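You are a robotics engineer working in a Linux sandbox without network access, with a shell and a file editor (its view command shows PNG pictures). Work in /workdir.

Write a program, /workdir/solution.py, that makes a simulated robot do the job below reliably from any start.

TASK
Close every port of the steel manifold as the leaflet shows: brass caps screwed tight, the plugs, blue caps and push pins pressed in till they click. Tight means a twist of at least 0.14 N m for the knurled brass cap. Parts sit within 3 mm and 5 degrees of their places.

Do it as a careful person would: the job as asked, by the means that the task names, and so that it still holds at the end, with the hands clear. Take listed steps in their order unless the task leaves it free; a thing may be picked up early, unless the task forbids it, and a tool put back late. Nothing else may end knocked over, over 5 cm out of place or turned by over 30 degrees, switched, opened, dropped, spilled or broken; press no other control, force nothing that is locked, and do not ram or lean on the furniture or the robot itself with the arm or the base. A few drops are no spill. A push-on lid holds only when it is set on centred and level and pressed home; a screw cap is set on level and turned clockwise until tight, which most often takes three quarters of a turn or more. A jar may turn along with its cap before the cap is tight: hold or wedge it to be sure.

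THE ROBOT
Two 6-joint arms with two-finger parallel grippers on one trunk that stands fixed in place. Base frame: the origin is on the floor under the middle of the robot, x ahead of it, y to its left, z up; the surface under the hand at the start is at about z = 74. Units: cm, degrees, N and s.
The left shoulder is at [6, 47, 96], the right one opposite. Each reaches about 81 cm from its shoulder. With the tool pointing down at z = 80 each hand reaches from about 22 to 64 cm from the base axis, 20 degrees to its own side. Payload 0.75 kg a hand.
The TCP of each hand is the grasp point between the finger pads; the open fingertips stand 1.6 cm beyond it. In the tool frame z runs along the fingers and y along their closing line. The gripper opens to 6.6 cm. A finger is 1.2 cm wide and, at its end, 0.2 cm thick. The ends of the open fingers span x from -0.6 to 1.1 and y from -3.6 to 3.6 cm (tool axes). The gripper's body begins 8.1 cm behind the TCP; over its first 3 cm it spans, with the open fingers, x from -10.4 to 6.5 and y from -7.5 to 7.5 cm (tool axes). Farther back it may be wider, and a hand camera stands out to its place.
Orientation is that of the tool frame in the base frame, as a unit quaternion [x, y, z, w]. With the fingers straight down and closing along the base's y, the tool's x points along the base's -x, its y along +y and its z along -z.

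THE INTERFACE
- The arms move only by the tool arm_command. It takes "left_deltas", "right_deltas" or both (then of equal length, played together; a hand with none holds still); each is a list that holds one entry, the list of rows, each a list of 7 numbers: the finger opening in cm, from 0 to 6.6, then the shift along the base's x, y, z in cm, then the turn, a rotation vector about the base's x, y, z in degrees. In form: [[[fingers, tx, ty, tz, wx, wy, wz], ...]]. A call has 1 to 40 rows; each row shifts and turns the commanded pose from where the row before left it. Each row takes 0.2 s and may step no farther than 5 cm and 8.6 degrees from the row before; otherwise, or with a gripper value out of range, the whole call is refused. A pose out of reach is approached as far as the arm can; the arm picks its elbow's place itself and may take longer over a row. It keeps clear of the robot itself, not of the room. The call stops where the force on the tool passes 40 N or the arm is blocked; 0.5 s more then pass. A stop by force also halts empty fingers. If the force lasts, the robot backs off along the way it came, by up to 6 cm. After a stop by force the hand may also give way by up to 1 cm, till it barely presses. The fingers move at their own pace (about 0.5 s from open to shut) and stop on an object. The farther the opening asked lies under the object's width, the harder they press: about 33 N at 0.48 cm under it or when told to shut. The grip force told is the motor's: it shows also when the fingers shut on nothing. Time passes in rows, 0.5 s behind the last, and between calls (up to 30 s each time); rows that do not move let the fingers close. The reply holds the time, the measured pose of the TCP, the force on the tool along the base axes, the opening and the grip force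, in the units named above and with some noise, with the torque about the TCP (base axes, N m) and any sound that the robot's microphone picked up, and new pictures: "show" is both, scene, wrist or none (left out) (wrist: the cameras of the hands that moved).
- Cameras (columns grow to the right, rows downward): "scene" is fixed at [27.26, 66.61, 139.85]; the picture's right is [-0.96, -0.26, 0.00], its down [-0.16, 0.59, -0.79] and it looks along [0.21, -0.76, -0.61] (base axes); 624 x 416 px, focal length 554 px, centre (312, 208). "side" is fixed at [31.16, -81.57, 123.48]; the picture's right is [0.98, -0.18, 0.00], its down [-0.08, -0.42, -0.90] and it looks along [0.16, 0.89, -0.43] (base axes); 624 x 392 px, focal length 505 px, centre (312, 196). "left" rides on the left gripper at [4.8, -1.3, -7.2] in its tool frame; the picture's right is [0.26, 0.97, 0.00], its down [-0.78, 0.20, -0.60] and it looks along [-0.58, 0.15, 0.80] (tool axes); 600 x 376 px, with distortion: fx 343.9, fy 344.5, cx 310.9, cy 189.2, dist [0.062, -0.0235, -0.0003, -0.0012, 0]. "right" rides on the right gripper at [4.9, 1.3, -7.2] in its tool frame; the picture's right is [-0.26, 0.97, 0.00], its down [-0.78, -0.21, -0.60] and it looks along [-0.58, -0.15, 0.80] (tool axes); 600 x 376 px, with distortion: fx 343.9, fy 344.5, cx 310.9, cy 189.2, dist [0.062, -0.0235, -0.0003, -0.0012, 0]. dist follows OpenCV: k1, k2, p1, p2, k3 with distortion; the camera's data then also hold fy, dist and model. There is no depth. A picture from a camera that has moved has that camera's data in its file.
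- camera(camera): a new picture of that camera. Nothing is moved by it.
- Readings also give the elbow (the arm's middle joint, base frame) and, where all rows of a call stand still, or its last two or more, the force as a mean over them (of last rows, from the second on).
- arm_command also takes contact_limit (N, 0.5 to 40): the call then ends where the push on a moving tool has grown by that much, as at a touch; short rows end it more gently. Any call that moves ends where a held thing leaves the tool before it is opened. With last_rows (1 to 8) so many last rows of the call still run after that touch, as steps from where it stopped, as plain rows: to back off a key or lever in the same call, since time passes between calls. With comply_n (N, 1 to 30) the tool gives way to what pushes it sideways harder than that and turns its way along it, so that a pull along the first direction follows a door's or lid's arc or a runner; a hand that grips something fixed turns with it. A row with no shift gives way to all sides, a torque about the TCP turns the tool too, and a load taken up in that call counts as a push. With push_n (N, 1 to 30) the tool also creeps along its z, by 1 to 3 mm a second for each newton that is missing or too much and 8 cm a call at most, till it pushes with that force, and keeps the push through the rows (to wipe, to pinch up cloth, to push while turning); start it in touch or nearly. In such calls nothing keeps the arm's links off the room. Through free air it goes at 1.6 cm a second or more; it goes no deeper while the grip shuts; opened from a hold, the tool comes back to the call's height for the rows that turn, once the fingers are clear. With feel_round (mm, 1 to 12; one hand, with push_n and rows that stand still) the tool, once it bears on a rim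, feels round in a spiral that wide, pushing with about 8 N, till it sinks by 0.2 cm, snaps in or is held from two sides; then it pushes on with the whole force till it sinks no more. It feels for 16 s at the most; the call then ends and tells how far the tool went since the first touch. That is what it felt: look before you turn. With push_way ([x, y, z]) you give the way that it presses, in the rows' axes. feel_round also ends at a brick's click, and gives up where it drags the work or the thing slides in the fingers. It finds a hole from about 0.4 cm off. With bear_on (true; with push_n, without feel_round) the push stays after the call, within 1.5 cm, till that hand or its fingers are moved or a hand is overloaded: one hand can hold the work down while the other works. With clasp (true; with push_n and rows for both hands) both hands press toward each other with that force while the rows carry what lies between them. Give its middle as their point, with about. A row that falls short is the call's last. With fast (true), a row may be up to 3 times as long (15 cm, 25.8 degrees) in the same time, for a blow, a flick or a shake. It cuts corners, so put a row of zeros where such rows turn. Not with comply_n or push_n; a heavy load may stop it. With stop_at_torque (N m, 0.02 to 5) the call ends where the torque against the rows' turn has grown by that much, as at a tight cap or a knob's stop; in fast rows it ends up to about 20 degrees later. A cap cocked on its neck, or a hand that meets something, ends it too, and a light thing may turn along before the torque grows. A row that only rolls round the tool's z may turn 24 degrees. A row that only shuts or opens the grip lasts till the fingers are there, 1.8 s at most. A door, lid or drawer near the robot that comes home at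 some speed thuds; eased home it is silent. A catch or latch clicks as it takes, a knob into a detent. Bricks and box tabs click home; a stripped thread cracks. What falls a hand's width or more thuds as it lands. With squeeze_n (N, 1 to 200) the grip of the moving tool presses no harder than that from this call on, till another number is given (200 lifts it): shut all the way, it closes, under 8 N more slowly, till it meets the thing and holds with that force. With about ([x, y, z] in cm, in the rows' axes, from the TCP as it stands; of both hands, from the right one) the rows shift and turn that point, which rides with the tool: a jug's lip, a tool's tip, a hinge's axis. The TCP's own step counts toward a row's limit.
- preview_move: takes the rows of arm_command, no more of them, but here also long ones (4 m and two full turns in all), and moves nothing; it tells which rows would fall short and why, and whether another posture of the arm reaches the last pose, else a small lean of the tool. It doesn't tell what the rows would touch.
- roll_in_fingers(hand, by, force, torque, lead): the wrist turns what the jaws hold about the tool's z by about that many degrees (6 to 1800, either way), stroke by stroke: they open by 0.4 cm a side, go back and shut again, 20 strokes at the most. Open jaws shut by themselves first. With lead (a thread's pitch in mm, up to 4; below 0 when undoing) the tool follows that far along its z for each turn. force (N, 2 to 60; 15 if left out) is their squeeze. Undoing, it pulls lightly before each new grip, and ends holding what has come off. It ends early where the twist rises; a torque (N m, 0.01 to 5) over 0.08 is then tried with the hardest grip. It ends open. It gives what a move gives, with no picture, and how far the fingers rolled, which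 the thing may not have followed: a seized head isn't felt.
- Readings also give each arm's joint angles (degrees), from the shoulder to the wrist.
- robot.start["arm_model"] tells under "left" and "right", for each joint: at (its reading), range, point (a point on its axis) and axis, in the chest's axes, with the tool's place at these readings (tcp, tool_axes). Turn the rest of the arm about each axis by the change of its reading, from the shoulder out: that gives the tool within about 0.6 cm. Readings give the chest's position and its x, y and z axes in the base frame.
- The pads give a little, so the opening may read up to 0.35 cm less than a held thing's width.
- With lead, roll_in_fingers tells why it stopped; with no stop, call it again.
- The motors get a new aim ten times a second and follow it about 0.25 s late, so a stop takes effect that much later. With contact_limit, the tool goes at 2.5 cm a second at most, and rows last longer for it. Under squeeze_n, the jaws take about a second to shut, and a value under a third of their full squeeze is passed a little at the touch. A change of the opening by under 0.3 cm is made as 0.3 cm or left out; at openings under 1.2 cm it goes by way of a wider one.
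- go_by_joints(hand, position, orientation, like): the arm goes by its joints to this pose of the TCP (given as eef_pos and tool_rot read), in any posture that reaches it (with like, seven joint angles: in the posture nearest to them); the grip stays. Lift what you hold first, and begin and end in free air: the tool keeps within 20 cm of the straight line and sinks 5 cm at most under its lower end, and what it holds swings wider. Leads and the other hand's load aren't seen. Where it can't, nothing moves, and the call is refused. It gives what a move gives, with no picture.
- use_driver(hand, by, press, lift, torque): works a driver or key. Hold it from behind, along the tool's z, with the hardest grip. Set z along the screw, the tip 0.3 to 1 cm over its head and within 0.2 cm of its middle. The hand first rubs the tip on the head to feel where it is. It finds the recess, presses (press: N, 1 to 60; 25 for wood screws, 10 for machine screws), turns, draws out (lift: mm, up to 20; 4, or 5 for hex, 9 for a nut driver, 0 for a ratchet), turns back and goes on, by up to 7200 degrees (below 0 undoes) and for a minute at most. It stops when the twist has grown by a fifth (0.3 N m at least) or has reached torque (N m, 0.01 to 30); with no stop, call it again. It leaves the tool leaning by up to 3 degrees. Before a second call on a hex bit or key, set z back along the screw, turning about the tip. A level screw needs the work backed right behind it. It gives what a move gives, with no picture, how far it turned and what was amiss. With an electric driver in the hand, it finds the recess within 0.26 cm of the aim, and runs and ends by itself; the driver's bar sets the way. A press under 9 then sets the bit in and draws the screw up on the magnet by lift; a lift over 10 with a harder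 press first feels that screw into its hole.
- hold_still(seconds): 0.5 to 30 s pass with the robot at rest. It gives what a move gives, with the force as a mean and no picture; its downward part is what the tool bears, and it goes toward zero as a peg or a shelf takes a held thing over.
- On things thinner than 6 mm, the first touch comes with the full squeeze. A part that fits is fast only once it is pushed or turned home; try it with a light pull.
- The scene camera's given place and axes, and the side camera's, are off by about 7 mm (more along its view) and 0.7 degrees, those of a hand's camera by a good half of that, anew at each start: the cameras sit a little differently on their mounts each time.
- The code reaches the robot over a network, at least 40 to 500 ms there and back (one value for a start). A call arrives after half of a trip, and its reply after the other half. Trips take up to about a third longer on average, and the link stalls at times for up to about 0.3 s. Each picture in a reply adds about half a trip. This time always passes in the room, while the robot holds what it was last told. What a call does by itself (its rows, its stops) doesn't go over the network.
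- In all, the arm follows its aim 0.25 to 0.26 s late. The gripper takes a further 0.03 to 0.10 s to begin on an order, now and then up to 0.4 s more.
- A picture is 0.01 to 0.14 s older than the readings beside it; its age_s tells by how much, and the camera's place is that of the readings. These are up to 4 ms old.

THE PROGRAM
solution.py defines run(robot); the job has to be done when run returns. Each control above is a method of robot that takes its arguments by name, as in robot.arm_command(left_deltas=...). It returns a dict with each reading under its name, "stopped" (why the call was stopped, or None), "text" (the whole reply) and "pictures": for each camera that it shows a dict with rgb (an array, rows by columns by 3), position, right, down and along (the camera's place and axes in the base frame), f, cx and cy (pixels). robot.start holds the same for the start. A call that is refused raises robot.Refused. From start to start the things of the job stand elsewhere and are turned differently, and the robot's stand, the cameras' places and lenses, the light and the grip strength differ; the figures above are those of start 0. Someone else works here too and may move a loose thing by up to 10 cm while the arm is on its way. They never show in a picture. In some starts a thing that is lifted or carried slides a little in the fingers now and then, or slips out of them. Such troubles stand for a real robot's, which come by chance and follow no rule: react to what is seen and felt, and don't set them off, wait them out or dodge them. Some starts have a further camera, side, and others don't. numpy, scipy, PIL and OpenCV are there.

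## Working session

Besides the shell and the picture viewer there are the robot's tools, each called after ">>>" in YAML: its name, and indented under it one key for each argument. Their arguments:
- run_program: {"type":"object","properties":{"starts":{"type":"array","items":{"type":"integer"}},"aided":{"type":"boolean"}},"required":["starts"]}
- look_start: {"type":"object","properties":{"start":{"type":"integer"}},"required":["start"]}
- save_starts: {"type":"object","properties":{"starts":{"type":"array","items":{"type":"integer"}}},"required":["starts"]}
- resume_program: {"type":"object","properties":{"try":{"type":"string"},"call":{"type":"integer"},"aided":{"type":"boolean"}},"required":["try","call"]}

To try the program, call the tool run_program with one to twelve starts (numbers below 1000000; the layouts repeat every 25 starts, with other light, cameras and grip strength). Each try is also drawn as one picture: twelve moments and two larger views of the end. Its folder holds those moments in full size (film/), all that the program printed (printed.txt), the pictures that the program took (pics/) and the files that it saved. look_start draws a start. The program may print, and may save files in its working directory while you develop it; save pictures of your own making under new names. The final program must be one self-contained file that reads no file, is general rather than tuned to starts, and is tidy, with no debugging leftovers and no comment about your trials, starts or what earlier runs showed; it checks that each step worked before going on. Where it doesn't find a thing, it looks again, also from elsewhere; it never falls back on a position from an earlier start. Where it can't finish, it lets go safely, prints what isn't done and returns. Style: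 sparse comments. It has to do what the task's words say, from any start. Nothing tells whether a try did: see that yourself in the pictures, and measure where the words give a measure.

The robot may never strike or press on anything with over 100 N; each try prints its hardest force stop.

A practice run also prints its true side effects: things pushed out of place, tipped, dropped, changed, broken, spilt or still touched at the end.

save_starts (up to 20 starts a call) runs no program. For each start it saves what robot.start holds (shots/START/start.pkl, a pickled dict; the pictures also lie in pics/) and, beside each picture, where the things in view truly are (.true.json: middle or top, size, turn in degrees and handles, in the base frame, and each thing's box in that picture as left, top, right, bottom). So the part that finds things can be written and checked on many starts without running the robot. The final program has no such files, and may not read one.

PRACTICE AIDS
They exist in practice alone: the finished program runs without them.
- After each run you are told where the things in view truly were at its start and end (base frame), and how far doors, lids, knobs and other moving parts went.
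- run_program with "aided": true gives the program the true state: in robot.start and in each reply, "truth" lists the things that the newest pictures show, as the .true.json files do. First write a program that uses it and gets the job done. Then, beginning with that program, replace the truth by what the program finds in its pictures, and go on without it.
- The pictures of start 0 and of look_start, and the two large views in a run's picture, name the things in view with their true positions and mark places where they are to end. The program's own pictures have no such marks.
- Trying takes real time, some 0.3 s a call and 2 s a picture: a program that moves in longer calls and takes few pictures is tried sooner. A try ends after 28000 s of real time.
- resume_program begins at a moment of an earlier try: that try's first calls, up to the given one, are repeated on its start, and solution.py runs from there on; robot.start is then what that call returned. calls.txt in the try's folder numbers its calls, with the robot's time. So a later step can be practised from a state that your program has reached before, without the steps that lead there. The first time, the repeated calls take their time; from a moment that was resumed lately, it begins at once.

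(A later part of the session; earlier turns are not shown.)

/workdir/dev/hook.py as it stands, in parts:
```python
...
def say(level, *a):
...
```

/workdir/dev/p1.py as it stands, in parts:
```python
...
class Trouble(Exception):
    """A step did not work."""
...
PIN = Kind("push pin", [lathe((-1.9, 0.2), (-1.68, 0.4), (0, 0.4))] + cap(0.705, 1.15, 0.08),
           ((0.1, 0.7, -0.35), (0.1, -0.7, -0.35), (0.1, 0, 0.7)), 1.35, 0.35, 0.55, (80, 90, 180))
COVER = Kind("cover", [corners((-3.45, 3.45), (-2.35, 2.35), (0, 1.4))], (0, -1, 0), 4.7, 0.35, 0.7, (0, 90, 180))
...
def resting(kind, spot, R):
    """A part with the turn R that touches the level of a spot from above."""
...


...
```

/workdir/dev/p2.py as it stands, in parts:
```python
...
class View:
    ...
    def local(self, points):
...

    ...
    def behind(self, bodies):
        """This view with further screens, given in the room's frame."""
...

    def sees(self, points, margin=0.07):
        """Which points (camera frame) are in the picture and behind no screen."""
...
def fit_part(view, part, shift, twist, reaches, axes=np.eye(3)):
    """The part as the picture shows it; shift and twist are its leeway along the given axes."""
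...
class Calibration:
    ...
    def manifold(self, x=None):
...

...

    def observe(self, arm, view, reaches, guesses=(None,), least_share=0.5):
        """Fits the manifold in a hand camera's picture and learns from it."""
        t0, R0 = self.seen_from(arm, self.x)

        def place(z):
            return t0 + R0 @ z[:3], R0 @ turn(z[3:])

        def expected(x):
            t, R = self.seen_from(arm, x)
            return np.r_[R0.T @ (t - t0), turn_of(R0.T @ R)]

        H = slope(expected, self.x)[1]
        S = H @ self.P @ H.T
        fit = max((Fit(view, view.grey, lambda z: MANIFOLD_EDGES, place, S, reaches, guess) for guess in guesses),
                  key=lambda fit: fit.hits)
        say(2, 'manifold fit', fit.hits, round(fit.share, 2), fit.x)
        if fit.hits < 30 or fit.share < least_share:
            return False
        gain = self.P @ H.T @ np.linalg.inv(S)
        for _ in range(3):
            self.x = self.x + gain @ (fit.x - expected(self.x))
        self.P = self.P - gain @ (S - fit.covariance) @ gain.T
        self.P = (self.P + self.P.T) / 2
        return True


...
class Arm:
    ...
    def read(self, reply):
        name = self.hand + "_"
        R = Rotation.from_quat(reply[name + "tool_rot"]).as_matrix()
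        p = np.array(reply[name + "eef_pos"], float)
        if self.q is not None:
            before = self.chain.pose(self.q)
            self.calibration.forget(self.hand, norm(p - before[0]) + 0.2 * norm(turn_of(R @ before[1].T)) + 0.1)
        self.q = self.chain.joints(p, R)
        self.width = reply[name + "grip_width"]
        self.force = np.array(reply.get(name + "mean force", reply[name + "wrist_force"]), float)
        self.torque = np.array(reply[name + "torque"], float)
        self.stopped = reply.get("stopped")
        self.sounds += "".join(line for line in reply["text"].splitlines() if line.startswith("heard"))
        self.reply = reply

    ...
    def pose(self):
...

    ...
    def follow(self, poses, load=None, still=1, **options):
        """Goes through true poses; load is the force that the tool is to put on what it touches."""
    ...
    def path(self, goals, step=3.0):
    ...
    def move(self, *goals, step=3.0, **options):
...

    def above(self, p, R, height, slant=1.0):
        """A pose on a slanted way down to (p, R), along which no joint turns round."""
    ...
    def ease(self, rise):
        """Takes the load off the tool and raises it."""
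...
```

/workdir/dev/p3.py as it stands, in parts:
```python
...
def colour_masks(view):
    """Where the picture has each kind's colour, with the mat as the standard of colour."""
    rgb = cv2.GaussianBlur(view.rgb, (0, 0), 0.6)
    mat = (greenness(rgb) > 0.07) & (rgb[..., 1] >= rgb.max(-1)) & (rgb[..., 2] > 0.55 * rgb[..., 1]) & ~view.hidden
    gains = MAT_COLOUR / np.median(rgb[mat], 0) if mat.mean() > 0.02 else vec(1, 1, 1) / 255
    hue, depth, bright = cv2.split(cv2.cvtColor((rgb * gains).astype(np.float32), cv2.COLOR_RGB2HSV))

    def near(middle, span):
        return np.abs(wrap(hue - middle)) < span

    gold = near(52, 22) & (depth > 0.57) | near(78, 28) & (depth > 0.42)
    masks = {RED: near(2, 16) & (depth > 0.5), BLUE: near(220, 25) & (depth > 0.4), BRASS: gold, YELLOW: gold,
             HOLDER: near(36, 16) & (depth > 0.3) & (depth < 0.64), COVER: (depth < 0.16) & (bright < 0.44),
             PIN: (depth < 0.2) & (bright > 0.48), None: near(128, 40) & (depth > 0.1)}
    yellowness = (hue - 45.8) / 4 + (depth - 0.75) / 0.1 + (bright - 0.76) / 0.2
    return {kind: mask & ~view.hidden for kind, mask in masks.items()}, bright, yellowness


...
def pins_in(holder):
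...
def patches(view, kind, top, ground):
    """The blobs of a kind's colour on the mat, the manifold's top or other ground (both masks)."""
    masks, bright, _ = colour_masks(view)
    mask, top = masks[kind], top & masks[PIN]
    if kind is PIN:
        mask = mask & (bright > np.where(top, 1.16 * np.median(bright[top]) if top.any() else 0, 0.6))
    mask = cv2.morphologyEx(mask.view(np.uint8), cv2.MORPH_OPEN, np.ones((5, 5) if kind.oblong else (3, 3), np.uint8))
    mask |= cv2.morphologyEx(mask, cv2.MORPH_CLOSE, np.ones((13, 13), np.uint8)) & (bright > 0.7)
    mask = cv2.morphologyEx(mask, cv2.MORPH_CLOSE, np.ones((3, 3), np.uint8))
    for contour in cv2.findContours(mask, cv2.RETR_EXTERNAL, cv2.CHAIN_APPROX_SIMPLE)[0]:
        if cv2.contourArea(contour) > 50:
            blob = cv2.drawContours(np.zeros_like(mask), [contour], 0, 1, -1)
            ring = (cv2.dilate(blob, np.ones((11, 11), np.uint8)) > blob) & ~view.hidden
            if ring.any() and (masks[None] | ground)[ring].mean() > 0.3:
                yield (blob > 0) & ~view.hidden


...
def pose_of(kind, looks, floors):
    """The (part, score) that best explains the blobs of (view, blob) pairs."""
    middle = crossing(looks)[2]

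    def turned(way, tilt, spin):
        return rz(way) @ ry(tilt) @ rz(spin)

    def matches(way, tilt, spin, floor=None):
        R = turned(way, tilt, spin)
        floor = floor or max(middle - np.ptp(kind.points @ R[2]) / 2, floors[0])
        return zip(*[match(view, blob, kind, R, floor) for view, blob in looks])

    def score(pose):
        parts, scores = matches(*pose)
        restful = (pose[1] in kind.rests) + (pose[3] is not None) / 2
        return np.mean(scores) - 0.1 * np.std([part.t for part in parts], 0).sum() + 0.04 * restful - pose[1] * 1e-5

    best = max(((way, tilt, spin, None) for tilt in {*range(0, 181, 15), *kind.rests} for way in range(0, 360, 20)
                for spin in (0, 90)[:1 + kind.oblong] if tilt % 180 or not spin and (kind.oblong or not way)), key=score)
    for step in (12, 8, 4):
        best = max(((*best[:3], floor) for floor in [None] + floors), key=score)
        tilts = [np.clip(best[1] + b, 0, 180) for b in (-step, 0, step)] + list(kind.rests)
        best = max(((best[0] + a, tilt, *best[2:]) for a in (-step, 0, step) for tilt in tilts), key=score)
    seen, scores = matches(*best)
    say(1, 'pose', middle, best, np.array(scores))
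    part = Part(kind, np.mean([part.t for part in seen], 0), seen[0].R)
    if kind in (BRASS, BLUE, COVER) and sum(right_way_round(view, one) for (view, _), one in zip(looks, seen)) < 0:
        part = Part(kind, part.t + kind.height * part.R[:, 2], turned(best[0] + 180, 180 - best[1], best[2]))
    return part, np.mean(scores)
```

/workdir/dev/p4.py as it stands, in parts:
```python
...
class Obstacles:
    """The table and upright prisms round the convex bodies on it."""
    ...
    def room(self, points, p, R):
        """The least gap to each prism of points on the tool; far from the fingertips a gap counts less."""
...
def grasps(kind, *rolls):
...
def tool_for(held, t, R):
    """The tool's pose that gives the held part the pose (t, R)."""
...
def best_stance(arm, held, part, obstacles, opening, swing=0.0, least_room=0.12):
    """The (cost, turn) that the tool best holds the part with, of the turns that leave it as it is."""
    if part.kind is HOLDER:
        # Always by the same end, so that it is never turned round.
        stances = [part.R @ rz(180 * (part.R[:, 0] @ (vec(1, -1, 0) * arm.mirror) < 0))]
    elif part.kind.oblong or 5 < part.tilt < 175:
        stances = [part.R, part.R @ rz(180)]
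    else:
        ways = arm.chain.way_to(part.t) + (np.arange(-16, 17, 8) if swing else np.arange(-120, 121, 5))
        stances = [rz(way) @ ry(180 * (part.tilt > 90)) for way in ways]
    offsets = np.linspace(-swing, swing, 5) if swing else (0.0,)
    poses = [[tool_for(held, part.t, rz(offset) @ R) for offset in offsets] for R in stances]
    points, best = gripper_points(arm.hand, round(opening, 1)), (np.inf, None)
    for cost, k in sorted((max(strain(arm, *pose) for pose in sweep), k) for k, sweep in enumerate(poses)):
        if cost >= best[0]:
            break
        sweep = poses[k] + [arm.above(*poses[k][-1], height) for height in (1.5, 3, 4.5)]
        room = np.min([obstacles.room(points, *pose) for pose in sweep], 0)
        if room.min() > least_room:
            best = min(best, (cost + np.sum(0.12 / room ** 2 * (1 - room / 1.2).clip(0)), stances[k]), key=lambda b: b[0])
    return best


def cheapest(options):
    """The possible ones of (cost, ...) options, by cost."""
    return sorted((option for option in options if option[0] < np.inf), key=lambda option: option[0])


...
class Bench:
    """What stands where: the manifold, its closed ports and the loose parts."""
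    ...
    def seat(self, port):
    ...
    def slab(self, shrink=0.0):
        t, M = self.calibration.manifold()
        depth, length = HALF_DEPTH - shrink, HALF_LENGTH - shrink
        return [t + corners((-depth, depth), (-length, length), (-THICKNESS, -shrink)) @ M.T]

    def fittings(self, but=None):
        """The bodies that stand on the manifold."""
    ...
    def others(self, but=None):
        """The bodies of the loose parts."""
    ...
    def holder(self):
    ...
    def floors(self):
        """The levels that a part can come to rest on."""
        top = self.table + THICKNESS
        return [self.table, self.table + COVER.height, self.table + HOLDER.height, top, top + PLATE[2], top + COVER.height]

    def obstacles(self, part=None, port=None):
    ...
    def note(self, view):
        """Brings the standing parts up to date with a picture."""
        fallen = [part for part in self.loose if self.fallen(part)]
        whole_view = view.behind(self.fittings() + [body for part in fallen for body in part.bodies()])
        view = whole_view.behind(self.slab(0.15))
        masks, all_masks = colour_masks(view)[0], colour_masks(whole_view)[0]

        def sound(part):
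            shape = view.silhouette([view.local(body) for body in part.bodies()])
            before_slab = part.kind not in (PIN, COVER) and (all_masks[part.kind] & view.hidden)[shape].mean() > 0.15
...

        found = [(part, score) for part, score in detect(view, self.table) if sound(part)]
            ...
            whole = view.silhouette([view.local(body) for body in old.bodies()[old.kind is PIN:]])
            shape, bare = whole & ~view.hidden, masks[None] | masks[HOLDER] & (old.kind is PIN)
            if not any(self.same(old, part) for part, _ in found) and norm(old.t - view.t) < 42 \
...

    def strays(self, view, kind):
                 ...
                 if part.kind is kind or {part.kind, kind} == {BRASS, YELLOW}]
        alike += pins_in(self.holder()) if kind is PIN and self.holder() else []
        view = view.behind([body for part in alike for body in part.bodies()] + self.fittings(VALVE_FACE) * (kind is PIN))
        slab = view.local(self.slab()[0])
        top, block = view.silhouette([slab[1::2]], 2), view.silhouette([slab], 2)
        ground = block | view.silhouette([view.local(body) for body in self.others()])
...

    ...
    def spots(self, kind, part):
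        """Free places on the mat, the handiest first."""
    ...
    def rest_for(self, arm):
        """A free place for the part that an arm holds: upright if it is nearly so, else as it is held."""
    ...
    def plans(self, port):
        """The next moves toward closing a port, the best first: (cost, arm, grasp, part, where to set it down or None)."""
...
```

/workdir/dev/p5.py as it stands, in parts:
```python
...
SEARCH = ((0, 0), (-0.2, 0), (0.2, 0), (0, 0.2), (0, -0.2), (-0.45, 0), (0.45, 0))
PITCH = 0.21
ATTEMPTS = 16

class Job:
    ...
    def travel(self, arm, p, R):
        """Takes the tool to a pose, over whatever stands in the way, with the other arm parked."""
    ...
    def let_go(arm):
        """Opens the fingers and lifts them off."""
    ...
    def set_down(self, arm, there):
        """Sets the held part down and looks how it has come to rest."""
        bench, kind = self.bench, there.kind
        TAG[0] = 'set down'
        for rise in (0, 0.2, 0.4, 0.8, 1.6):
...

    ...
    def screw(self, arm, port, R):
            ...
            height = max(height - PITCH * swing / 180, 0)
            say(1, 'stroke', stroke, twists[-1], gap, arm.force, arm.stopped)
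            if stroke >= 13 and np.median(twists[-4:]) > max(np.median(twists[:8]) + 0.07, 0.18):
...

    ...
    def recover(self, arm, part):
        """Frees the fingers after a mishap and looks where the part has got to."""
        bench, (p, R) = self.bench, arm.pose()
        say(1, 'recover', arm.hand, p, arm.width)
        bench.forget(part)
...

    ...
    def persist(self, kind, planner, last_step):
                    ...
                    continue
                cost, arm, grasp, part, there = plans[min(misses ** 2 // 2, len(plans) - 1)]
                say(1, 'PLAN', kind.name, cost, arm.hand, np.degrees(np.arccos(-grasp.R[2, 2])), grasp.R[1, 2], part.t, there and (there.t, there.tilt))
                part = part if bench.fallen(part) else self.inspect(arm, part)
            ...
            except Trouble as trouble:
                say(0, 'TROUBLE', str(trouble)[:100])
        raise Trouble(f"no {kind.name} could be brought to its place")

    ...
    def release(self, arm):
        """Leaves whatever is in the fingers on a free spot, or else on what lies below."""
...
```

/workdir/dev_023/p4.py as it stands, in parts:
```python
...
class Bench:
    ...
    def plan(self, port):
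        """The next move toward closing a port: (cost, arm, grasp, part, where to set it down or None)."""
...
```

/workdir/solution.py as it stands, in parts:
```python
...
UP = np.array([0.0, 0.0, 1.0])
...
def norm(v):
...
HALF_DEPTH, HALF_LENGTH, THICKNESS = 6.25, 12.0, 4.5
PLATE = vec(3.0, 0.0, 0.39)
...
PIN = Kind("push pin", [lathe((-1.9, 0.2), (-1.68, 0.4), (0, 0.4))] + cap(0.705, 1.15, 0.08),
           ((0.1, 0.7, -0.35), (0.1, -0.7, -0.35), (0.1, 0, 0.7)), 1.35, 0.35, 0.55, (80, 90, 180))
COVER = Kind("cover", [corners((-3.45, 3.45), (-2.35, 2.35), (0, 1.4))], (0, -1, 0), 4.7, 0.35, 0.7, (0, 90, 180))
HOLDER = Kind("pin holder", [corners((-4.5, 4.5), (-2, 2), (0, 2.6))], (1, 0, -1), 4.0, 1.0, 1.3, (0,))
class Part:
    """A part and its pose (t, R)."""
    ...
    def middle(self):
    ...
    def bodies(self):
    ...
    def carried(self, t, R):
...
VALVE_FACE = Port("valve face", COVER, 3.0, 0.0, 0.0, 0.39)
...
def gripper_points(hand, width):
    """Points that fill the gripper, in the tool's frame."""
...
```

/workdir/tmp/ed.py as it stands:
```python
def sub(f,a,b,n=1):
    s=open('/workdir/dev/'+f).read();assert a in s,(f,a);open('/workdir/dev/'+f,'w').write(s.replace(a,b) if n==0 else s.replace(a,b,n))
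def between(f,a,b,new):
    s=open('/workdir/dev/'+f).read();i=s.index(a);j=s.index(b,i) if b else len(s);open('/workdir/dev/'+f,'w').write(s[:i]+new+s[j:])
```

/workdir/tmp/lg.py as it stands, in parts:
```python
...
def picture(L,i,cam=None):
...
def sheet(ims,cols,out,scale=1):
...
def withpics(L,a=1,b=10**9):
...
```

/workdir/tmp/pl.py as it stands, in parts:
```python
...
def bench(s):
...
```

```bash
cd /workdir/tmp; cat > e.py <<'E'
from ed import *
sub('p5.py','''                say(0, 'TROUBLE', str(trouble)[:100])
''','''                say(1, 'TROUBLE', str(trouble)[:100])
                print(f"Trying again, as {trouble}.")
''')
E
python3 e.py; cd ..; dev/final; awk 'length>120{print FILENAME":"FNR": "$0}' dev/p?.py | grep -v "say("
```

```text
unused def loosen_manifold
unused in spots {'M'}
unused in recover {'R'}
unused in persist {'cost'}
unused attr force
undefined set()
1809 lines; long: [(516, 121), (953, 121), (1084, 122), (1167, 123), (1213, 122), (1228, 133), (1234, 124), (1237, 131), (1243, 123), (1258, 123), (1260, 122), (1280, 131), (1287, 123), (1313, 131), (1318, 123), (1332, 131), (1340, 133), (1387, 132), (1388, 122), (1448, 124), (1520, 125), (1548, 135), (1585, 121), (1649, 126), (1802, 125)]
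dev/p2.py:183:     starts = [np.zeros(6)] + [side * 0.8 * leeway * np.eye(6)[k] for k in range(3) if shift[k] > 0.3 for side in (-1, 1)]
dev/p3.py:148:                 for spin in (0, 90)[:1 + kind.oblong] if tilt % 180 or not spin and (kind.oblong or not way)), key=score)
dev/p4.py:121:             best = min(best, (cost + np.sum(0.12 / room ** 2 * (1 - room / 1.2).clip(0)), stances[k]), key=lambda b: b[0])
dev/p4.py:204:         return [self.table, self.table + COVER.height, self.table + HOLDER.height, top, top + PLATE[2], top + COVER.height]
dev/p4.py:251:         view = view.behind([body for part in alike for body in part.bodies()] + self.fittings(VALVE_FACE) * (kind is PIN))
dev/p4.py:266:                 seen = view.behind(nearer + self.slab() * (not on_top and not view.behind(self.slab()).sees(view.local([place]))[0]))
dev/p4.py:272:         return (a.kind is PIN) == (b.kind is PIN) and norm(a.middle - b.middle) < 0.45 * (a.kind.width + b.kind.width) + 0.6
dev/p4.py:275:         return min(norm(t - arm.chain.shoulder) for arm in self.arms) < 86 and t[0] > 22 and abs(t[1] - self.calibration.x[1]) < 46
dev/p4.py:281:         return cheapest((grasp.cost + best_stance(arm, grasp, seat, obstacles, grasp.width + 1, port.swing)[0], arm, grasp)
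dev/p4.py:296:             tiers = (grasps(kind, 0), 0.12), (grasps(kind, -18, -10, 10, 18), 0.12), (grasps(kind, -25, -18, 18, 25), 0.02)
dev/p4.py:298:             ways = cheapest((grasp.cost + best_stance(arm, grasp, part, obstacles, grasp.opening, 0, room)[0], arm, grasp)
dev/p4.py:318:             options = cheapest((best_stance(arm, arm.held, there.carried(1.6 * UP, np.eye(3)), obstacles, arm.width + 1)[0], there)
dev/p4.py:325:         """The next moves toward closing a port, the best first: (cost, arm, grasp, part, where to set it down or None)."""
dev/p4.py:351:                 rest = max(min(cost + best_stance(arm, grasp, wanted, obstacles, grasp.opening)[0] for cost, arm, grasp in endings)
dev/p4.py:356:             if len({tuple(plan[4].middle.round(1)) for plan in plans if plan[0] < np.inf}) >= (25 if kind is COVER else 8):
dev/p4.py:370:             return (there.tilt > 30) * min(20, *(best_stance(arm, clasp, there, obstacles, clasp.opening)[0] for arm in self.arms))
dev/p4.py:378:                     plans += [(later + cost + best_stance(arm, grasp, there, obstacles, grasp.width + 1)[0], arm, grasp, part, there)
dev/p5.py:43:         obstacles = Obstacles(bench.table + (7.5 if COVER in bench.lost else 2.6), bench.slab() + bench.fittings() + bench.others())
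dev/p5.py:44:         points = np.concatenate([gripper_points(arm.hand, round(arm.width, 1))] + (arm.held.bodies() if arm.held else []))
dev/p5.py:108:         obstacles = self.bench.obstacles(next((part for part in self.bench.loose if norm(part.middle - point) < 0.1), None))
dev/p5.py:184:             self.calibration.observe(arm, view.behind(self.bench.fittings() + arm.held.carried(p, R).bodies()), (6, 4, 3, 2))
dev/p5.py:213:             new, fit = fit_part(view, Part(kind, (*seen.t[:2], part.t[2]), seen.R), (leeway, leeway, 0.06 if part.tilt < 5 else 0.005),
dev/p5.py:253:             R = best_stance(arm, arm.held, Part(kind, spot, there.R), bench.obstacles(), arm.grasp.width + 1, 0, 0.02)[1]
dev/p5.py:321:                 arm.move(*[pose(swing * share, lift) for share, lift in ((-1, 0.5), (-0.5, 0.8), (0, 1), (0.5, 1), (1.1, 1))])
dev/p5.py:486:     tidying = [partial(job.release, arm) for arm in job.arms] + [job.put_back] + [partial(job.park, arm) for arm in job.arms]
```

```bash
cd /workdir/tmp; cat > e.py <<'E'
from ed import *
between('p2.py','    def loosen_manifold','    def observe','')
sub('p2.py','''        self.force = np.array(reply.get(name + "mean force", reply[name + "wrist_force"]), float)
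''','')
sub('p5.py',"gap, arm.force, arm.stopped)","gap, arm.stopped)")
sub('p2.py','''    starts = [np.zeros(6)] + [side * 0.8 * leeway * np.eye(6)[k] for k in range(3) if shift[k] > 0.3 for side in (-1, 1)]
''','''    starts = [np.zeros(6)] + [side * leeway * np.eye(6)[k] for k in range(3) if shift[k] > 0.3 for side in (-0.8, 0.8)]
''')
sub('p3.py','''    best = max(((way, tilt, spin, None) for tilt in {*range(0, 181, 15), *kind.rests} for way in range(0, 360, 20)
                for spin in (0, 90)[:1 + kind.oblong] if tilt % 180 or not spin and (kind.oblong or not way)), key=score)
''','''    coarse = product({*range(0, 181, 15), *kind.rests}, range(0, 360, 20), (0, 90) if kind.oblong else (0,))
    best = max(((way, tilt, spin, None) for tilt, way, spin in coarse
                if tilt % 180 or not spin and (kind.oblong or not way)), key=score)
''')
sub('p4.py','''        if room.min() > least_room:
            best = min(best, (cost + np.sum(0.12 / room ** 2 * (1 - room / 1.2).clip(0)), stances[k]), key=lambda b: b[0])
''','''        if room.min() > least_room:
            crowding = np.sum(0.12 / room ** 2 * (1 - room / 1.2).clip(0))
            best = min(best, (cost + crowding, stances[k]), key=lambda option: option[0])
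''')
sub('p4.py','''        top = self.table + THICKNESS
        return [self.table, self.table + COVER.height, self.table + HOLDER.height, top, top + PLATE[2], top + COVER.height]
''','''        table, top = self.table, self.table + THICKNESS
        return [table, table + COVER.height, table + HOLDER.height, top, top + PLATE[2], top + COVER.height]
''')
sub('p4.py','''        alike += pins_in(self.holder()) if kind is PIN and self.holder() else []
        view = view.behind([body for part in alike for body in part.bodies()] + self.fittings(VALVE_FACE) * (kind is PIN))
''','''        alike += pins_in(self.holder()) if kind is PIN and self.holder() else []
        studs = self.fittings(VALVE_FACE) if kind is PIN else []
        view = view.behind([body for part in alike for body in part.bodies()] + studs)
''')
sub('p4.py','''                seen = view.behind(nearer + self.slab() * (not on_top and not view.behind(self.slab()).sees(view.local([place]))[0]))
''','''                if not on_top and not view.behind(self.slab()).sees(view.local([place]))[0]:
                    nearer += self.slab()
                seen = view.behind(nearer)
''')
sub('p4.py','''        return (a.kind is PIN) == (b.kind is PIN) and norm(a.middle - b.middle) < 0.45 * (a.kind.width + b.kind.width) + 0.6
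''','''        overlap = norm(a.middle - b.middle) < 0.45 * (a.kind.width + b.kind.width) + 0.6
        return overlap and (a.kind is PIN) == (b.kind is PIN)
''')
sub('p4.py','''        return min(norm(t - arm.chain.shoulder) for arm in self.arms) < 86 and t[0] > 22 and abs(t[1] - self.calibration.x[1]) < 46
''','''        reach = min(norm(t - arm.chain.shoulder) for arm in self.arms)
        return reach < 86 and t[0] > 22 and abs(t[1] - self.calibration.x[1]) < 46
''')
sub('p4.py','''def cheapest(options):''','''def stance_cost(*arguments):
    return best_stance(*arguments)[0]


def cheapest(options):''')
import re
s=open('/workdir/dev/p4.py').read()
i=s.index('def cheapest');head,s=s[:i],s[i:]
out='';
while 'best_stance(' in s:
    a=s.index('best_stance(');j=a+len('best_stance(');d=1
    while d:
        d+={'(':1,')':-1}.get(s[j],0);j+=1
    assert s[j:j+3]=='[0]',s[a:j+5]
    out+=s[:a]+'stance_cost'+s[a+len('best_stance'):j];s=s[j+3:]
open('/workdir/dev/p4.py','w').write(head+out+s)
sub('p4.py','''        return cheapest((grasp.cost + stance_cost(arm, grasp, seat, obstacles, grasp.width + 1, port.swing), arm, grasp)
''','''        return cheapest((grasp.cost + stance_cost(arm, grasp, seat, obstacles, grasp.width + 1, port.swing), arm, grasp)
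''')
sub('p4.py','''            tiers = (grasps(kind, 0), 0.12), (grasps(kind, -18, -10, 10, 18), 0.12), (grasps(kind, -25, -18, 18, 25), 0.02)
''','''            tiers = ((grasps(kind, 0), 0.12), (grasps(kind, -18, -10, 10, 18), 0.12),
                     (grasps(kind, -25, -18, 18, 25), 0.02))
''')
sub('p4.py','''            options = cheapest((stance_cost(arm, arm.held, there.carried(1.6 * UP, np.eye(3)), obstacles, arm.width + 1), there)
                               for there in places)
''','''            raised = [there.carried(1.6 * UP, np.eye(3)) for there in places]
            options = cheapest(zip((stance_cost(arm, arm.held, over, obstacles, arm.width + 1) for over in raised), places))
'''.replace('''            options = cheapest(zip((stance_cost(arm, arm.held, over, obstacles, arm.width + 1) for over in raised), places))
''','''            options = cheapest((stance_cost(arm, arm.held, over, obstacles, arm.width + 1), there)
                               for over, there in zip(raised, places))
'''))
sub('p4.py','''"""The next moves toward closing a port, the best first: (cost, arm, grasp, part, where to set it down or None)."""''',
 '''"""The next moves toward closing a port, best first: (cost, arm, grasp, part, where to set it down or None)."""''')
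sub('p4.py','''                rest = max(min(cost + stance_cost(arm, grasp, wanted, obstacles, grasp.opening) for cost, arm, grasp in endings)
''','''                rest = max(min(cost + stance_cost(arm, grasp, wanted, obstacles, grasp.opening)
                               for cost, arm, grasp in endings)
''')
sub('p4.py','''            if len({tuple(plan[4].middle.round(1)) for plan in plans if plan[0] < np.inf}) >= (25 if kind is COVER else 8):
''','''            good_spots = {tuple(plan[4].middle.round(1)) for plan in plans if plan[0] < np.inf}
            if len(good_spots) >= (25 if kind is COVER else 8):
''')
sub('p4.py','''            return (there.tilt > 30) * min(20, *(stance_cost(arm, clasp, there, obstacles, clasp.opening) for arm in self.arms))
''','''            costs = [stance_cost(arm, clasp, there, obstacles, clasp.opening) for arm in self.arms]
            return min(20, *costs) if there.tilt > 30 else 0
''')
sub('p4.py','''                    plans += [(later + cost + stance_cost(arm, grasp, there, obstacles, grasp.width + 1), arm, grasp, part, there)
                              for cost, arm, grasp in starts]
''','''                    plans += [(later + cost + stance_cost(arm, grasp, there, obstacles, grasp.width + 1),
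                               arm, grasp, part, there) for cost, arm, grasp in starts]
''')
sub('p4.py','''        t, M = self.calibration.manifold()
        grid =''','''        t = self.calibration.manifold()[0]
        grid =''')
sub('p5.py','''        obstacles = Obstacles(bench.table + (7.5 if COVER in bench.lost else 2.6), bench.slab() + bench.fittings() + bench.others())
        points = np.concatenate([gripper_points(arm.hand, round(arm.width, 1))] + (arm.held.bodies() if arm.held else []))
''','''        unknown = bench.table + (7.5 if COVER in bench.lost else 2.6)
        obstacles = Obstacles(unknown, bench.slab() + bench.fittings() + bench.others())
        load = arm.held.bodies() if arm.held else []
        points = np.concatenate([gripper_points(arm.hand, round(arm.width, 1))] + load)
''')
sub('p5.py','''        obstacles = self.bench.obstacles(next((part for part in self.bench.loose if norm(part.middle - point) < 0.1), None))
''','''        target = next((part for part in self.bench.loose if norm(part.middle - point) < 0.1), None)
        obstacles = self.bench.obstacles(target)
''')
sub('p5.py','''            self.calibration.observe(arm, view.behind(self.bench.fittings() + arm.held.carried(p, R).bodies()), (6, 4, 3, 2))
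''','''            view = view.behind(self.bench.fittings() + arm.held.carried(p, R).bodies())
            self.calibration.observe(arm, view, (6, 4, 3, 2))
''')
sub('p5.py','''            new, fit = fit_part(view, Part(kind, (*seen.t[:2], part.t[2]), seen.R), (leeway, leeway, 0.06 if part.tilt < 5 else 0.005),
                                (0.01, 0.01, yaw * leeway), (20, 12, 6, 3, 2) if leeway > 0.3 else (8, 5, 3, 2))
''','''            shift, twist = (leeway, leeway, 0.06 if part.tilt < 5 else 0.005), (0.01, 0.01, yaw * leeway)
            new, fit = fit_part(view, Part(kind, (*seen.t[:2], part.t[2]), seen.R), shift, twist,
                                (20, 12, 6, 3, 2) if leeway > 0.3 else (8, 5, 3, 2))
''')
sub('p5.py','''        bench, kind = self.bench, there.kind
''','''        bench, kind, obstacles = self.bench, there.kind, self.bench.obstacles()
''')
sub('p5.py','Part(kind, spot, there.R), bench.obstacles(), arm.grasp.width','Part(kind, spot, there.R), obstacles, arm.grasp.width')
sub('p5.py','''                arm.move(*[pose(swing * share, lift) for share, lift in ((-1, 0.5), (-0.5, 0.8), (0, 1), (0.5, 1), (1.1, 1))])
''','''                arm.move(*[pose(swing * share, lift) for share, lift in BACKSTROKE])
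''')
sub('p5.py','''PITCH = 0.21
''','''# The open fingers' way back round a cap: (share of the swing, lift).
BACKSTROKE = ((-1, 0.5), (-0.5, 0.8), (0, 1), (0.5, 1), (1.1, 1))
PITCH = 0.21
''')
sub('p5.py','''        bench, (p, R) = self.bench, arm.pose()
''','''        bench, p = self.bench, arm.pose()[0]
''')
sub('p5.py','''                cost, arm, grasp, part, there = plans[min(misses ** 2 // 2, len(plans) - 1)]
                say(1, 'PLAN', kind.name, cost,''','''                _, arm, grasp, part, there = plans[min(misses ** 2 // 2, len(plans) - 1)]
                say(1, 'PLAN', kind.name, _,''')
sub('p5.py','''    tidying = [partial(job.release, arm) for arm in job.arms] + [job.put_back] + [partial(job.park, arm) for arm in job.arms]
    for stage in [job.work] + tidying:
''','''    releases, parkings = ([partial(action, arm) for arm in job.arms] for action in (job.release, job.park))
    for stage in (job.work, *releases, job.put_back, *releases, *parkings):
''')
E
python3 e.py; cd ..; dev/final; awk 'length>120{print FILENAME":"FNR": "$0}' dev/p?.py | grep -v "say("; tail -62 solution.py
```

```text
undefined set()
1828 lines; long: []
                misses = 0
                if there is None:
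                    return last_step(arm)
                self.set_down(arm, there)
                mishap = None
            except Trouble as trouble:
                print(f"Trying again, as {trouble}.")
        raise Trouble(f"no {kind.name} could be brought to its place")

    def close(self, port):
        self.persist(port.kind, lambda: self.bench.plans(port), lambda arm: self.fit_into(arm, port))

    def put_back(self):
        """Returns the pins' holder to where it stood, if it was moved."""
        if not self.borrowed:
            return
        arm, grasp, home = self.borrowed

        def planner():
            return [(0, arm, grasp, part, None) for part in self.bench.loose if part.kind is HOLDER]

        self.persist(HOLDER, planner, lambda arm: self.set_down(arm, home))
        self.borrowed = None

    def work(self):
        self.find_manifold()
        for step in STEPS:
            for port in step:
                self.close(port)
            self.put_back()

    def release(self, arm):
        """Leaves whatever is in the fingers on a free spot, or else on what lies below."""
        if arm.held and arm.width > 0.4:
            with suppress(Trouble):
                arm.ease(2.5)
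                self.set_down(arm, self.bench.rest_for(arm))
        if arm.held and arm.width > 0.4:
            p, R = arm.pose()
            part = arm.held.carried(p, R)
            fall = min(body[:, 2].min() for body in part.bodies()) - self.bench.floor_at(part.t)
            arm.follow(arm.path([(p - max(fall, 0) * UP, R)], 0.5), contact_limit=12)
        if arm.opening == 0:
            self.let_go(arm)

    def leftovers(self):
        """What is not done."""
        bench = self.bench
        return [f"the {port.kind.name} at {port.name} is not in place" for port in PORTS if port not in bench.closed] \
            + ["the pin holder is not back in its place"] * bool(self.borrowed) + bench.doubts


def run(robot):
    job = Job(robot)
    releases, parkings = ([partial(action, arm) for arm in job.arms] for action in (job.release, job.park))
    for stage in (job.work, *releases, job.put_back, *releases, *parkings):
        try:
            stage()
        except Exception as trouble:
            print(f"Stopped: {trouble}")
    leftovers = job.leftovers()
    print("Not done: " + "; ".join(leftovers) if leftovers else "Every port is closed.")
```

```bash
cd /workdir; cat > dev/x5.py <<'E'

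_enter = Job.enter
def enter(self, arm, port, R):
    far = self.calibration.x[1] < -4
    if port.name == ('right pin hole' if far else 'M1'):
        self.travel(arm, *arm.above(*tool_for(arm.held, self.bench.seat(port).t + port.depth * UP, R), 4.4))
        if not far:
            def nowhere(self, arm): raise Trouble('no place')
            Bench.rest_for = nowhere
        raise RuntimeError('practice failure')
    return _enter(self, arm, port, R)
Job.enter = enter
E
dev/mk p1.py p2.py p3.py p4.py p5.py x5.py
```

```text
(no output)
```

>>> run_program:
  starts: [285,226]
  aided: true

```text
start 285: the program ran to its end; ended at 1214 s after 565 calls; force stops 0; side effects: none; picture: runs/035_start285/film.png
truly, at the start (base frame, cm): valve face cover middle [52.9, 11.8, 74.7], turned -54.0 degrees; large port plug middle [68.8, -27.3, 75.3], turned -66.0 degrees; large port plug middle [61.6, -27.8, 75.3], turned -75.0 degrees; small port plug middle [69.2, -16.6, 75.3], turned -123.0 degrees; small port plug middle [64.0, -37.8, 75.3], turned -91.0 degrees; small port plug middle [55.2, -42.3, 75.3], turned -58.0 degrees; thread cap middle [37.7, -24.6, 74.8], turned -61.0 degrees; thread cap middle [47.2, -31.2, 74.8], turned -60.0 degrees; knurled brass cap middle [38.5, -1.5, 74.9], turned -114.0 degrees; knurled brass cap middle [55.3, 21.1, 74.9], turned -112.0 degrees; push pin middle [65.1, 19.1, 76.2], turned -72.0 degrees; push pin middle [66.5, 15.0, 76.2], turned -72.0 degrees; steel manifold middle [55.7, -9.0, 77.3], turned -90.0 degrees; push pin holder middle [65.8, 17.1, 75.3], turned -72.0 degrees
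truly, at the end (base frame, cm): valve face cover middle [58.7, -9.0, 79.2], turned -90.0 degrees; large port plug middle [68.8, -27.3, 75.3], turned -66.0 degrees; large port plug middle [61.6, -27.8, 75.3], turned -75.0 degrees; small port plug middle [69.2, -16.6, 75.3], turned -123.0 degrees; small port plug middle [64.0, -37.8, 75.3], turned -91.0 degrees; small port plug middle [55.2, -42.3, 75.3], turned -58.0 degrees; thread cap middle [37.7, -24.6, 74.8], turned -61.0 degrees; thread cap middle [47.2, -31.2, 74.8], turned -60.0 degrees; knurled brass cap middle [52.5, 0.6, 80.2], turned -155.0 degrees; knurled brass cap middle [52.5, -18.6, 80.2], turned -124.0 degrees; push pin middle [64.8, 19.2, 76.2], turned -79.0 degrees; push pin middle [35.0, 6.2, 75.5], turned -57.0 degrees
Stopped: practice failure
Not done: the push pin at right pin hole is not in place; the push pin at left pin hole is not in place; the blue cap at X is not in place; the blue cap at Y is not in place; the red plug at P is not in place; the red plug at T is not in place; the yellow plug at A is not in place; the yellow plug at L is not in place; the yellow plug at B is not in place
[485] EXC ^^^^^^^^^^^^^^^^^^^^^^^^^^^^^^^^^^^^
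  File "solution.py", line 1799, in persist
    return last_step(arm)
  File "solution.py", line 1808, in <lambda>
    self.persist(port.kind, lambda: self.bench.plans(port), lambda arm: self.fit_into(arm, port))
                                                                        ~~~~~~~~~~~~~^^^^^^^^^^^
  File "solution.py", line 1728, in fit_into
    self.enter(arm, port, rz(port.swing) @ R)
    ~~~~~~~~~~^^^^^^^^^^^^^^^^^^^^^^^^^^^^^^^
  File "solution.py", line 1871, in enter
    raise RuntimeError('practice failure')
RuntimeError: practice failure

[532] found 0.58 [35.  6. 77.] 165
calls 565 cpu 40

start 226: the program ran to its end; ended at 131 s after 74 calls; force stops 0; side effects: none; picture: runs/035_start226/film.png
truly, at the start (base frame, cm): valve face cover middle [50.7, 22.7, 74.7], turned -104.0 degrees; large port plug middle [72.1, -17.2, 75.3], turned -63.0 degrees; large port plug middle [64.3, -26.7, 75.3], turned -114.0 degrees; small port plug middle [50.6, -22.2, 75.3], turned -104.0 degrees; small port plug middle [56.8, -25.6, 75.3], turned -113.0 degrees; small port plug middle [56.0, -31.2, 75.3], turned -92.0 degrees; thread cap middle [41.9, -12.1, 74.8], turned -61.0 degrees; thread cap middle [48.1, -27.5, 74.8], turned -64.0 degrees; knurled brass cap middle [46.1, 14.4, 74.9], turned -109.0 degrees; knurled brass cap middle [44.1, 21.2, 74.9], turned -107.0 degrees; push pin middle [67.0, 12.2, 76.2], turned -92.0 degrees; push pin middle [66.8, 7.8, 76.2], turned -92.0 degrees; steel manifold middle [55.7, 1.0, 77.3], turned -90.0 degrees; push pin holder middle [66.9, 10.0, 75.3], turned -92.0 degrees
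truly, at the end (base frame, cm): valve face cover middle [50.7, 22.7, 74.7], turned -104.0 degrees; large port plug middle [72.1, -17.2, 75.3], turned -63.0 degrees; large port plug middle [64.3, -26.7, 75.3], turned -114.0 degrees; small port plug middle [50.6, -22.2, 75.3], turned -104.0 degrees; small port plug middle [56.8, -25.6, 75.3], turned -113.0 degrees; small port plug middle [56.0, -31.2, 75.3], turned -92.0 degrees; thread cap middle [41.9, -12.1, 74.8], turned -61.0 degrees; thread cap middle [48.1, -27.5, 74.8], turned -64.0 degrees; knurled brass cap middle [46.1, 14.4, 74.9], turned -109.0 degrees; knurled brass cap middle [64.6, 15.6, 75.3], turned 52.0 degrees; push pin middle [67.0, 12.2, 76.2], turned -92.0 degrees; push pin middle [66.8, 7.8, 76.2], turned -92.0 degrees
Stopped: practice failure
Not done: the brass cap at M1 is not in place; the brass cap at M2 is not in place; the cover at valve face is not in place; the push pin at right pin hole is not in place; the push pin at left pin hole is not in place; the blue cap at X is not in place; the blue cap at Y is not in place; the red plug at P is not in place; the red plug at T is not in place; the yellow plug at A is not in place; the yellow plug at L is not in place; the yellow plug at B is not in place
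[68] EXC ^^^^^^^^^^^^^^^^^^^^^^^^^^^^^^^^^^^^
  File "solution.py", line 1799, in persist
    return last_step(arm)
  File "solution.py", line 1808, in <lambda>
    self.persist(port.kind, lambda: self.bench.plans(port), lambda arm: self.fit_into(arm, port))
                                                                        ~~~~~~~~~~~~~^^^^^^^^^^^
  File "solution.py", line 1728, in fit_into
    self.enter(arm, port, rz(port.swing) @ R)
    ~~~~~~~~~~^^^^^^^^^^^^^^^^^^^^^^^^^^^^^^^
  File "solution.py", line 1871, in enter
    raise RuntimeError('practice failure')
RuntimeError: practice failure

calls 74 cpu 7
```

```bash
cd /workdir/tmp; cat > e.py <<'E'
from ed import *
between('p5.py','    def release(self, arm):','    def leftovers','''    def release(self, arm):
        """Leaves whatever is in the fingers on a free spot of the mat, by feel if not by sight."""
        if arm.held and arm.width > 0.4:
            with suppress(Trouble):
                arm.ease(2.5)
                self.set_down(arm, self.bench.rest_for(arm))
        if arm.held and arm.width > 0.4:
            part = arm.held.carried(*arm.pose())
            there = resting(part.kind, self.bench.spots(part.kind, None)[0], part.R)
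            p, R = tool_for(arm.held, there.t, there.R)
            with suppress(Trouble):
                self.travel(arm, p + 4 * UP, R)
            arm.follow(arm.path([(p, R)], 0.5), contact_limit=20)
        if arm.opening == 0:
            self.let_go(arm)

''')
E
python3 e.py; cd ..; cat tmp/ex.py; tmp/sd 35_285 486 540 "pose|examined|PLAN|TROUB|gripped|found"; python3 - <<'E'
import sys;sys.path.insert(0,'/workdir/tmp')
from lg import *
for r,lo,hi in(('35_285',497,512),('34_244',580,587)):
    st,L,N=load(r);print(withpics(L,lo,hi))
E
```

```text
# re-evaluate examine() at call n of a run with the current dev code: ex.py RUN n1 n2 n3 (picture calls), kind
import sys; sys.path.insert(0,'/workdir/tmp')
from at import *
run,kind=sys.argv[1:3]; ns=list(map(int,sys.argv[3:]))
G,job,F=replay(run,ns[-1]+1)
N={'say':lambda l,*a:print(*a)}
for f in('p1','p2','p3','p4'):exec(open(f'/workdir/dev/{f}.py').read(),N)
np.set_printoptions(precision=2,suppress=True)
K={G[k]:N[k] for k in 'BRASS BLUE RED YELLOW PIN COVER HOLDER'.split()}
kind=N[kind]
old=job.bench;b=N['Bench'](job.calibration,job.arms)
b.loose={N['Part'](K[p.kind],p.t,p.R):s for p,s in old.loose.items() if not(K[p.kind] is kind and old.fallen(p))}
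b.closed=[p for p in N['PORTS'] if p.name in [q.name for q in old.closed]]
st,L,_=load(run);looks=[];ims=[]
for n in ns:
    P=picture(L,n);arm=[a for a in job.arms if a.hand==P['cam']][0]
    r=L[n-1][3];arm.q=arm.chain.joints(np.array(r[arm.hand+'_eef_pos']),N['Rotation'].from_quat(r[arm.hand+'_tool_rot']).as_matrix())
    v=N['View'](P);t,R=arm.mount;v.screen([(h-t)@R for h in N['finger_hulls'](r[arm.hand+'_grip_width'])],4);arm.locate(v)
    S=list(b.strays(v,kind));print(n,[(s[0],s[2].sum()) for s in S])
    if S:looks.append(max(S,key=lambda s:s[2].sum())[1:])
part,sc=N['pose_of'](kind,looks,b.floors());print(part.t,part.tilt,sc,part.R.round(2).tolist())
for v,blob in looks:
    im=v.rgb[...,::-1].astype(np.uint8).copy();im[v.hidden]//=3
    for m,c in((blob,(255,0,255)),(v.silhouette([v.local(x) for x in part.bodies()]),(255,255,0))):
        cv2.drawContours(im,cv2.findContours(m.astype(np.uint8),0,1)[0],-1,c,1)
    ims.append(np.ascontiguousarray(im[::-1,::-1]))
sheet(ims,3,'/workdir/tmp/a.png',.8)
import time;t0=time.time();b.loose[part]=sc
port=[p for p in N['PORTS'] if p.kind is kind and p not in b.closed][0]
for c,arm,g,p,there in b.plans(port)[:2]:print('plan',round(c,2),arm.hand,type(g).__name__,g.width,g.R.round(2).tolist(),there and (there.t,there.tilt,there.R.round(1).tolist()))
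print(time.time()-t0)
[507] pose 76.52 (336, np.int64(165), 0, np.float64(75.31875209226128)) [0.83 0.44 0.46]
[507] examined push pin 3 0.58 [34.93 6.19 76.59] 165.0 -24.0 TRUE-me [0.21 -0.2 -1.53] z[74.0, 77.1] yaw -57.0 tilt 0
[532] found 0.58 [35. 6. 77.] 165
[532] PLAN pin holder 0 left 36.0 0.0 [39.24 -6.2 73.92] None
[501, 503, 505, 507, 509, 511]
[580, 582, 584, 586]
```

```bash
cd /workdir; cat > tmp/q.py <<'E'
import sys;sys.path.insert(0,'/workdir/tmp')
from lg import *
N={'say':lambda l,*a:None}
for f in('p1','p2','p3','p4'):exec(open(f'/workdir/dev/{f}.py').read(),N)
ims=[]
for r,ns in(('35_285',(503,505,507)),('34_244',(582,584,586,834,836,838))):
    st,L,_=load(r)
    for n in ns:
        v=N['View'](picture(L,n));m,b,_=N['colour_masks'](v)
        pin=m[N['PIN']]&(b>.6);pin[:110]=0;pin[-110:]=0;pin[:,:220]=0;pin[:,380:]=0
        x,y=N['middle_of'](pin).astype(int);c=lambda a:cv2.resize(a[y-40:y+40,x-35:x+35][::-1,::-1].astype(np.uint8),None,fx=2,fy=2,interpolation=0)
        rgb=cv2.GaussianBlur(v.rgb,(0,0),.6);mat=(N['greenness'](rgb)>.07);g=N['MAT_COLOUR']/np.median(rgb[mat],0);h,d,b=cv2.split(cv2.cvtColor((rgb*g).astype(np.float32),cv2.COLOR_RGB2HSV))
        ims.append(np.vstack([c(v.rgb[...,::-1]),c(np.dstack([(d<.2)&(b>.6),(d<.2)&(b>.48),(d<.16)&(b>.3)])*255),c(np.dstack([d<.12,d<.16,d<.2])*255)]))
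sheet(ims,9,'/workdir/tmp/a.png')
E
python3 tmp/q.py
```

```text
(no output)
```

View /workdir/tmp/a.png

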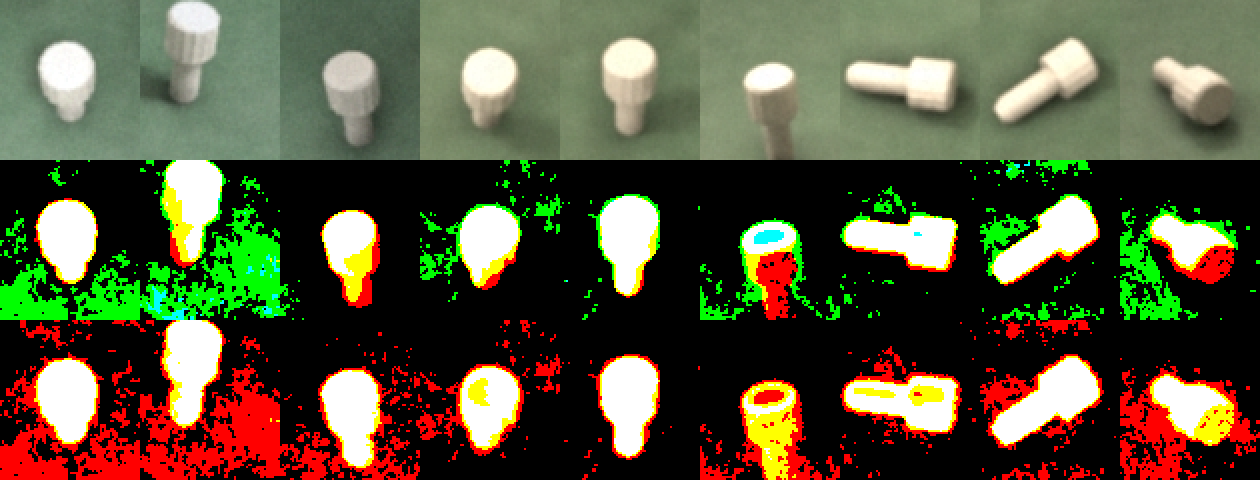

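```bash
cd /workdir/tmp; cat > e.py <<'E'
from ed import *
sub('p3.py','''             PIN: (depth < 0.2) & (bright > 0.48), None: near(128, 40) & (depth > 0.1)}''',
'''             PIN: (depth < 0.2) & (bright > 0.48), "grey": (depth < 0.16) & (bright > 0.3),
             "mat": near(128, 40) & (depth > 0.1)}''')
sub('p3.py','masks[None]','masks["mat"]',0)
sub('p4.py','masks[None]','masks["mat"]',0)
sub('p3.py','''if top.any() else 0, 0.6))
''','''if top.any() else 0, 0.6))
        mask |= masks["grey"] & ~ground
''')
sub('p1.py','(80, 90, 180))','(80, 90, 180, 0))')
E
python3 e.py; cd ..; sed -i 's/^G,job,F=replay(run,ns\[-1\]+1)/G,job,F=replay(run,ns[-1]+1)/' tmp/ex.py; python3 tmp/ex.py 35_285 PIN 503 505 507 2>&1 | tail -8 | cut -c1-200 & (sleep 1; python3 tmp/ex.py 34_244 PIN 582 584 586 2>&1 | tail -8| cut -c1-200;) ; wait;  python3 tmp/ex.py 34_244 PIN 834 836 838 2>&1 | tail -8| cut -c1-200
```

```text
503 [(array([35.66,  5.49, 74.47]), np.int64(1004)), (array([28.09, 10.65, 74.47]), np.int64(175))]
505 [(array([ 49.48, -42.05,  74.47]), np.int64(73)), (array([34.89,  4.19, 74.47]), np.int64(1123))]
507 [(array([36.33,  6.28, 74.47]), np.int64(1034))]
pose 75.95961588582408 (-16, np.int64(0), 0, np.float64(73.91875209226127)) [0.93 0.95 0.96]
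[34.97  5.97 75.82] 0.0 0.9462706771445952 [[0.96, 0.28, 0.0], [-0.28, 0.96, 0.0], [0.0, 0.0, 1.0]]
plan 2.54 right Grasp 1.35 [[-0.91, 0.0, -0.41], [0.0, 1.0, 0.0], [0.41, 0.0, -0.91]] None
plan 2.59 right Grasp 1.35 [[-0.88, 0.0, -0.47], [0.0, 1.0, 0.0], [0.47, 0.0, -0.88]] None
1.6354882717132568
582 [(array([36.31, -1.74, 74.52]), np.int64(940))]
584 [(array([37.06, -2.42, 74.52]), np.int64(1112))]
586 [(array([35.37,  0.14, 74.52]), np.int64(828))]
pose 76.18396983803243 (12, np.int64(0), 0, np.float64(73.96531217267595)) [0.97 0.93 0.75]
[35.63 -2.14 75.87] 0.0 0.8852543668188323 [[0.98, -0.21, 0.0], [0.21, 0.98, 0.0], [0.0, 0.0, 1.0]]
plan 3.58 left Grasp 1.35 [[-0.85, 0.0, -0.53], [0.0, 1.0, 0.0], [0.53, 0.0, -0.85]] None
plan 3.75 left Grasp 1.35 [[-0.81, 0.0, -0.59], [0.0, 1.0, 0.0], [0.59, 0.0, -0.81]] None
0.6879889965057373
834 [(array([34.96, -1.42, 74.52]), np.int64(1124))]
836 [(array([35.01, -1.49, 74.52]), np.int64(1159))]
838 [(array([35.  , -1.36, 74.52]), np.int64(884))]
pose 74.57876922515474 (300, np.int64(80), 0, np.float64(73.96531217267595)) [0.93 0.9  0.91]
[34.95 -1.52 74.66] 80.0 0.9137004979460001 [[0.09, 0.87, 0.49], [-0.15, 0.5, -0.85], [-0.98, 0.0, 0.17]]
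plan 6.45 right Grasp 1.35 [[-0.62, 0.0, -0.79], [0.0, 1.0, 0.0], [0.79, 0.0, -0.62]] None
plan 6.9 right Grasp 1.35 [[-0.67, 0.0, -0.74], [0.0, 1.0, 0.0], [0.74, 0.0, -0.67]] None
0.6484453678131104
```

```bash
cd /workdir; cat > dev/x6.py <<'E'

_enter = Job.enter; ONCE = set()
def enter(self, arm, port, R):
    if port.name not in ONCE:
        ONCE.add(port.name)
        self.travel(arm, *arm.above(*tool_for(arm.held, self.bench.seat(port).t + port.depth * UP, R), 4.4))
        raise Trouble('p')
    return _enter(self, arm, port, R)
Job.enter = enter
E
dev/mk p1.py p2.py p3.py p4.py p5.py x6.py
```

```text
(no output)
```

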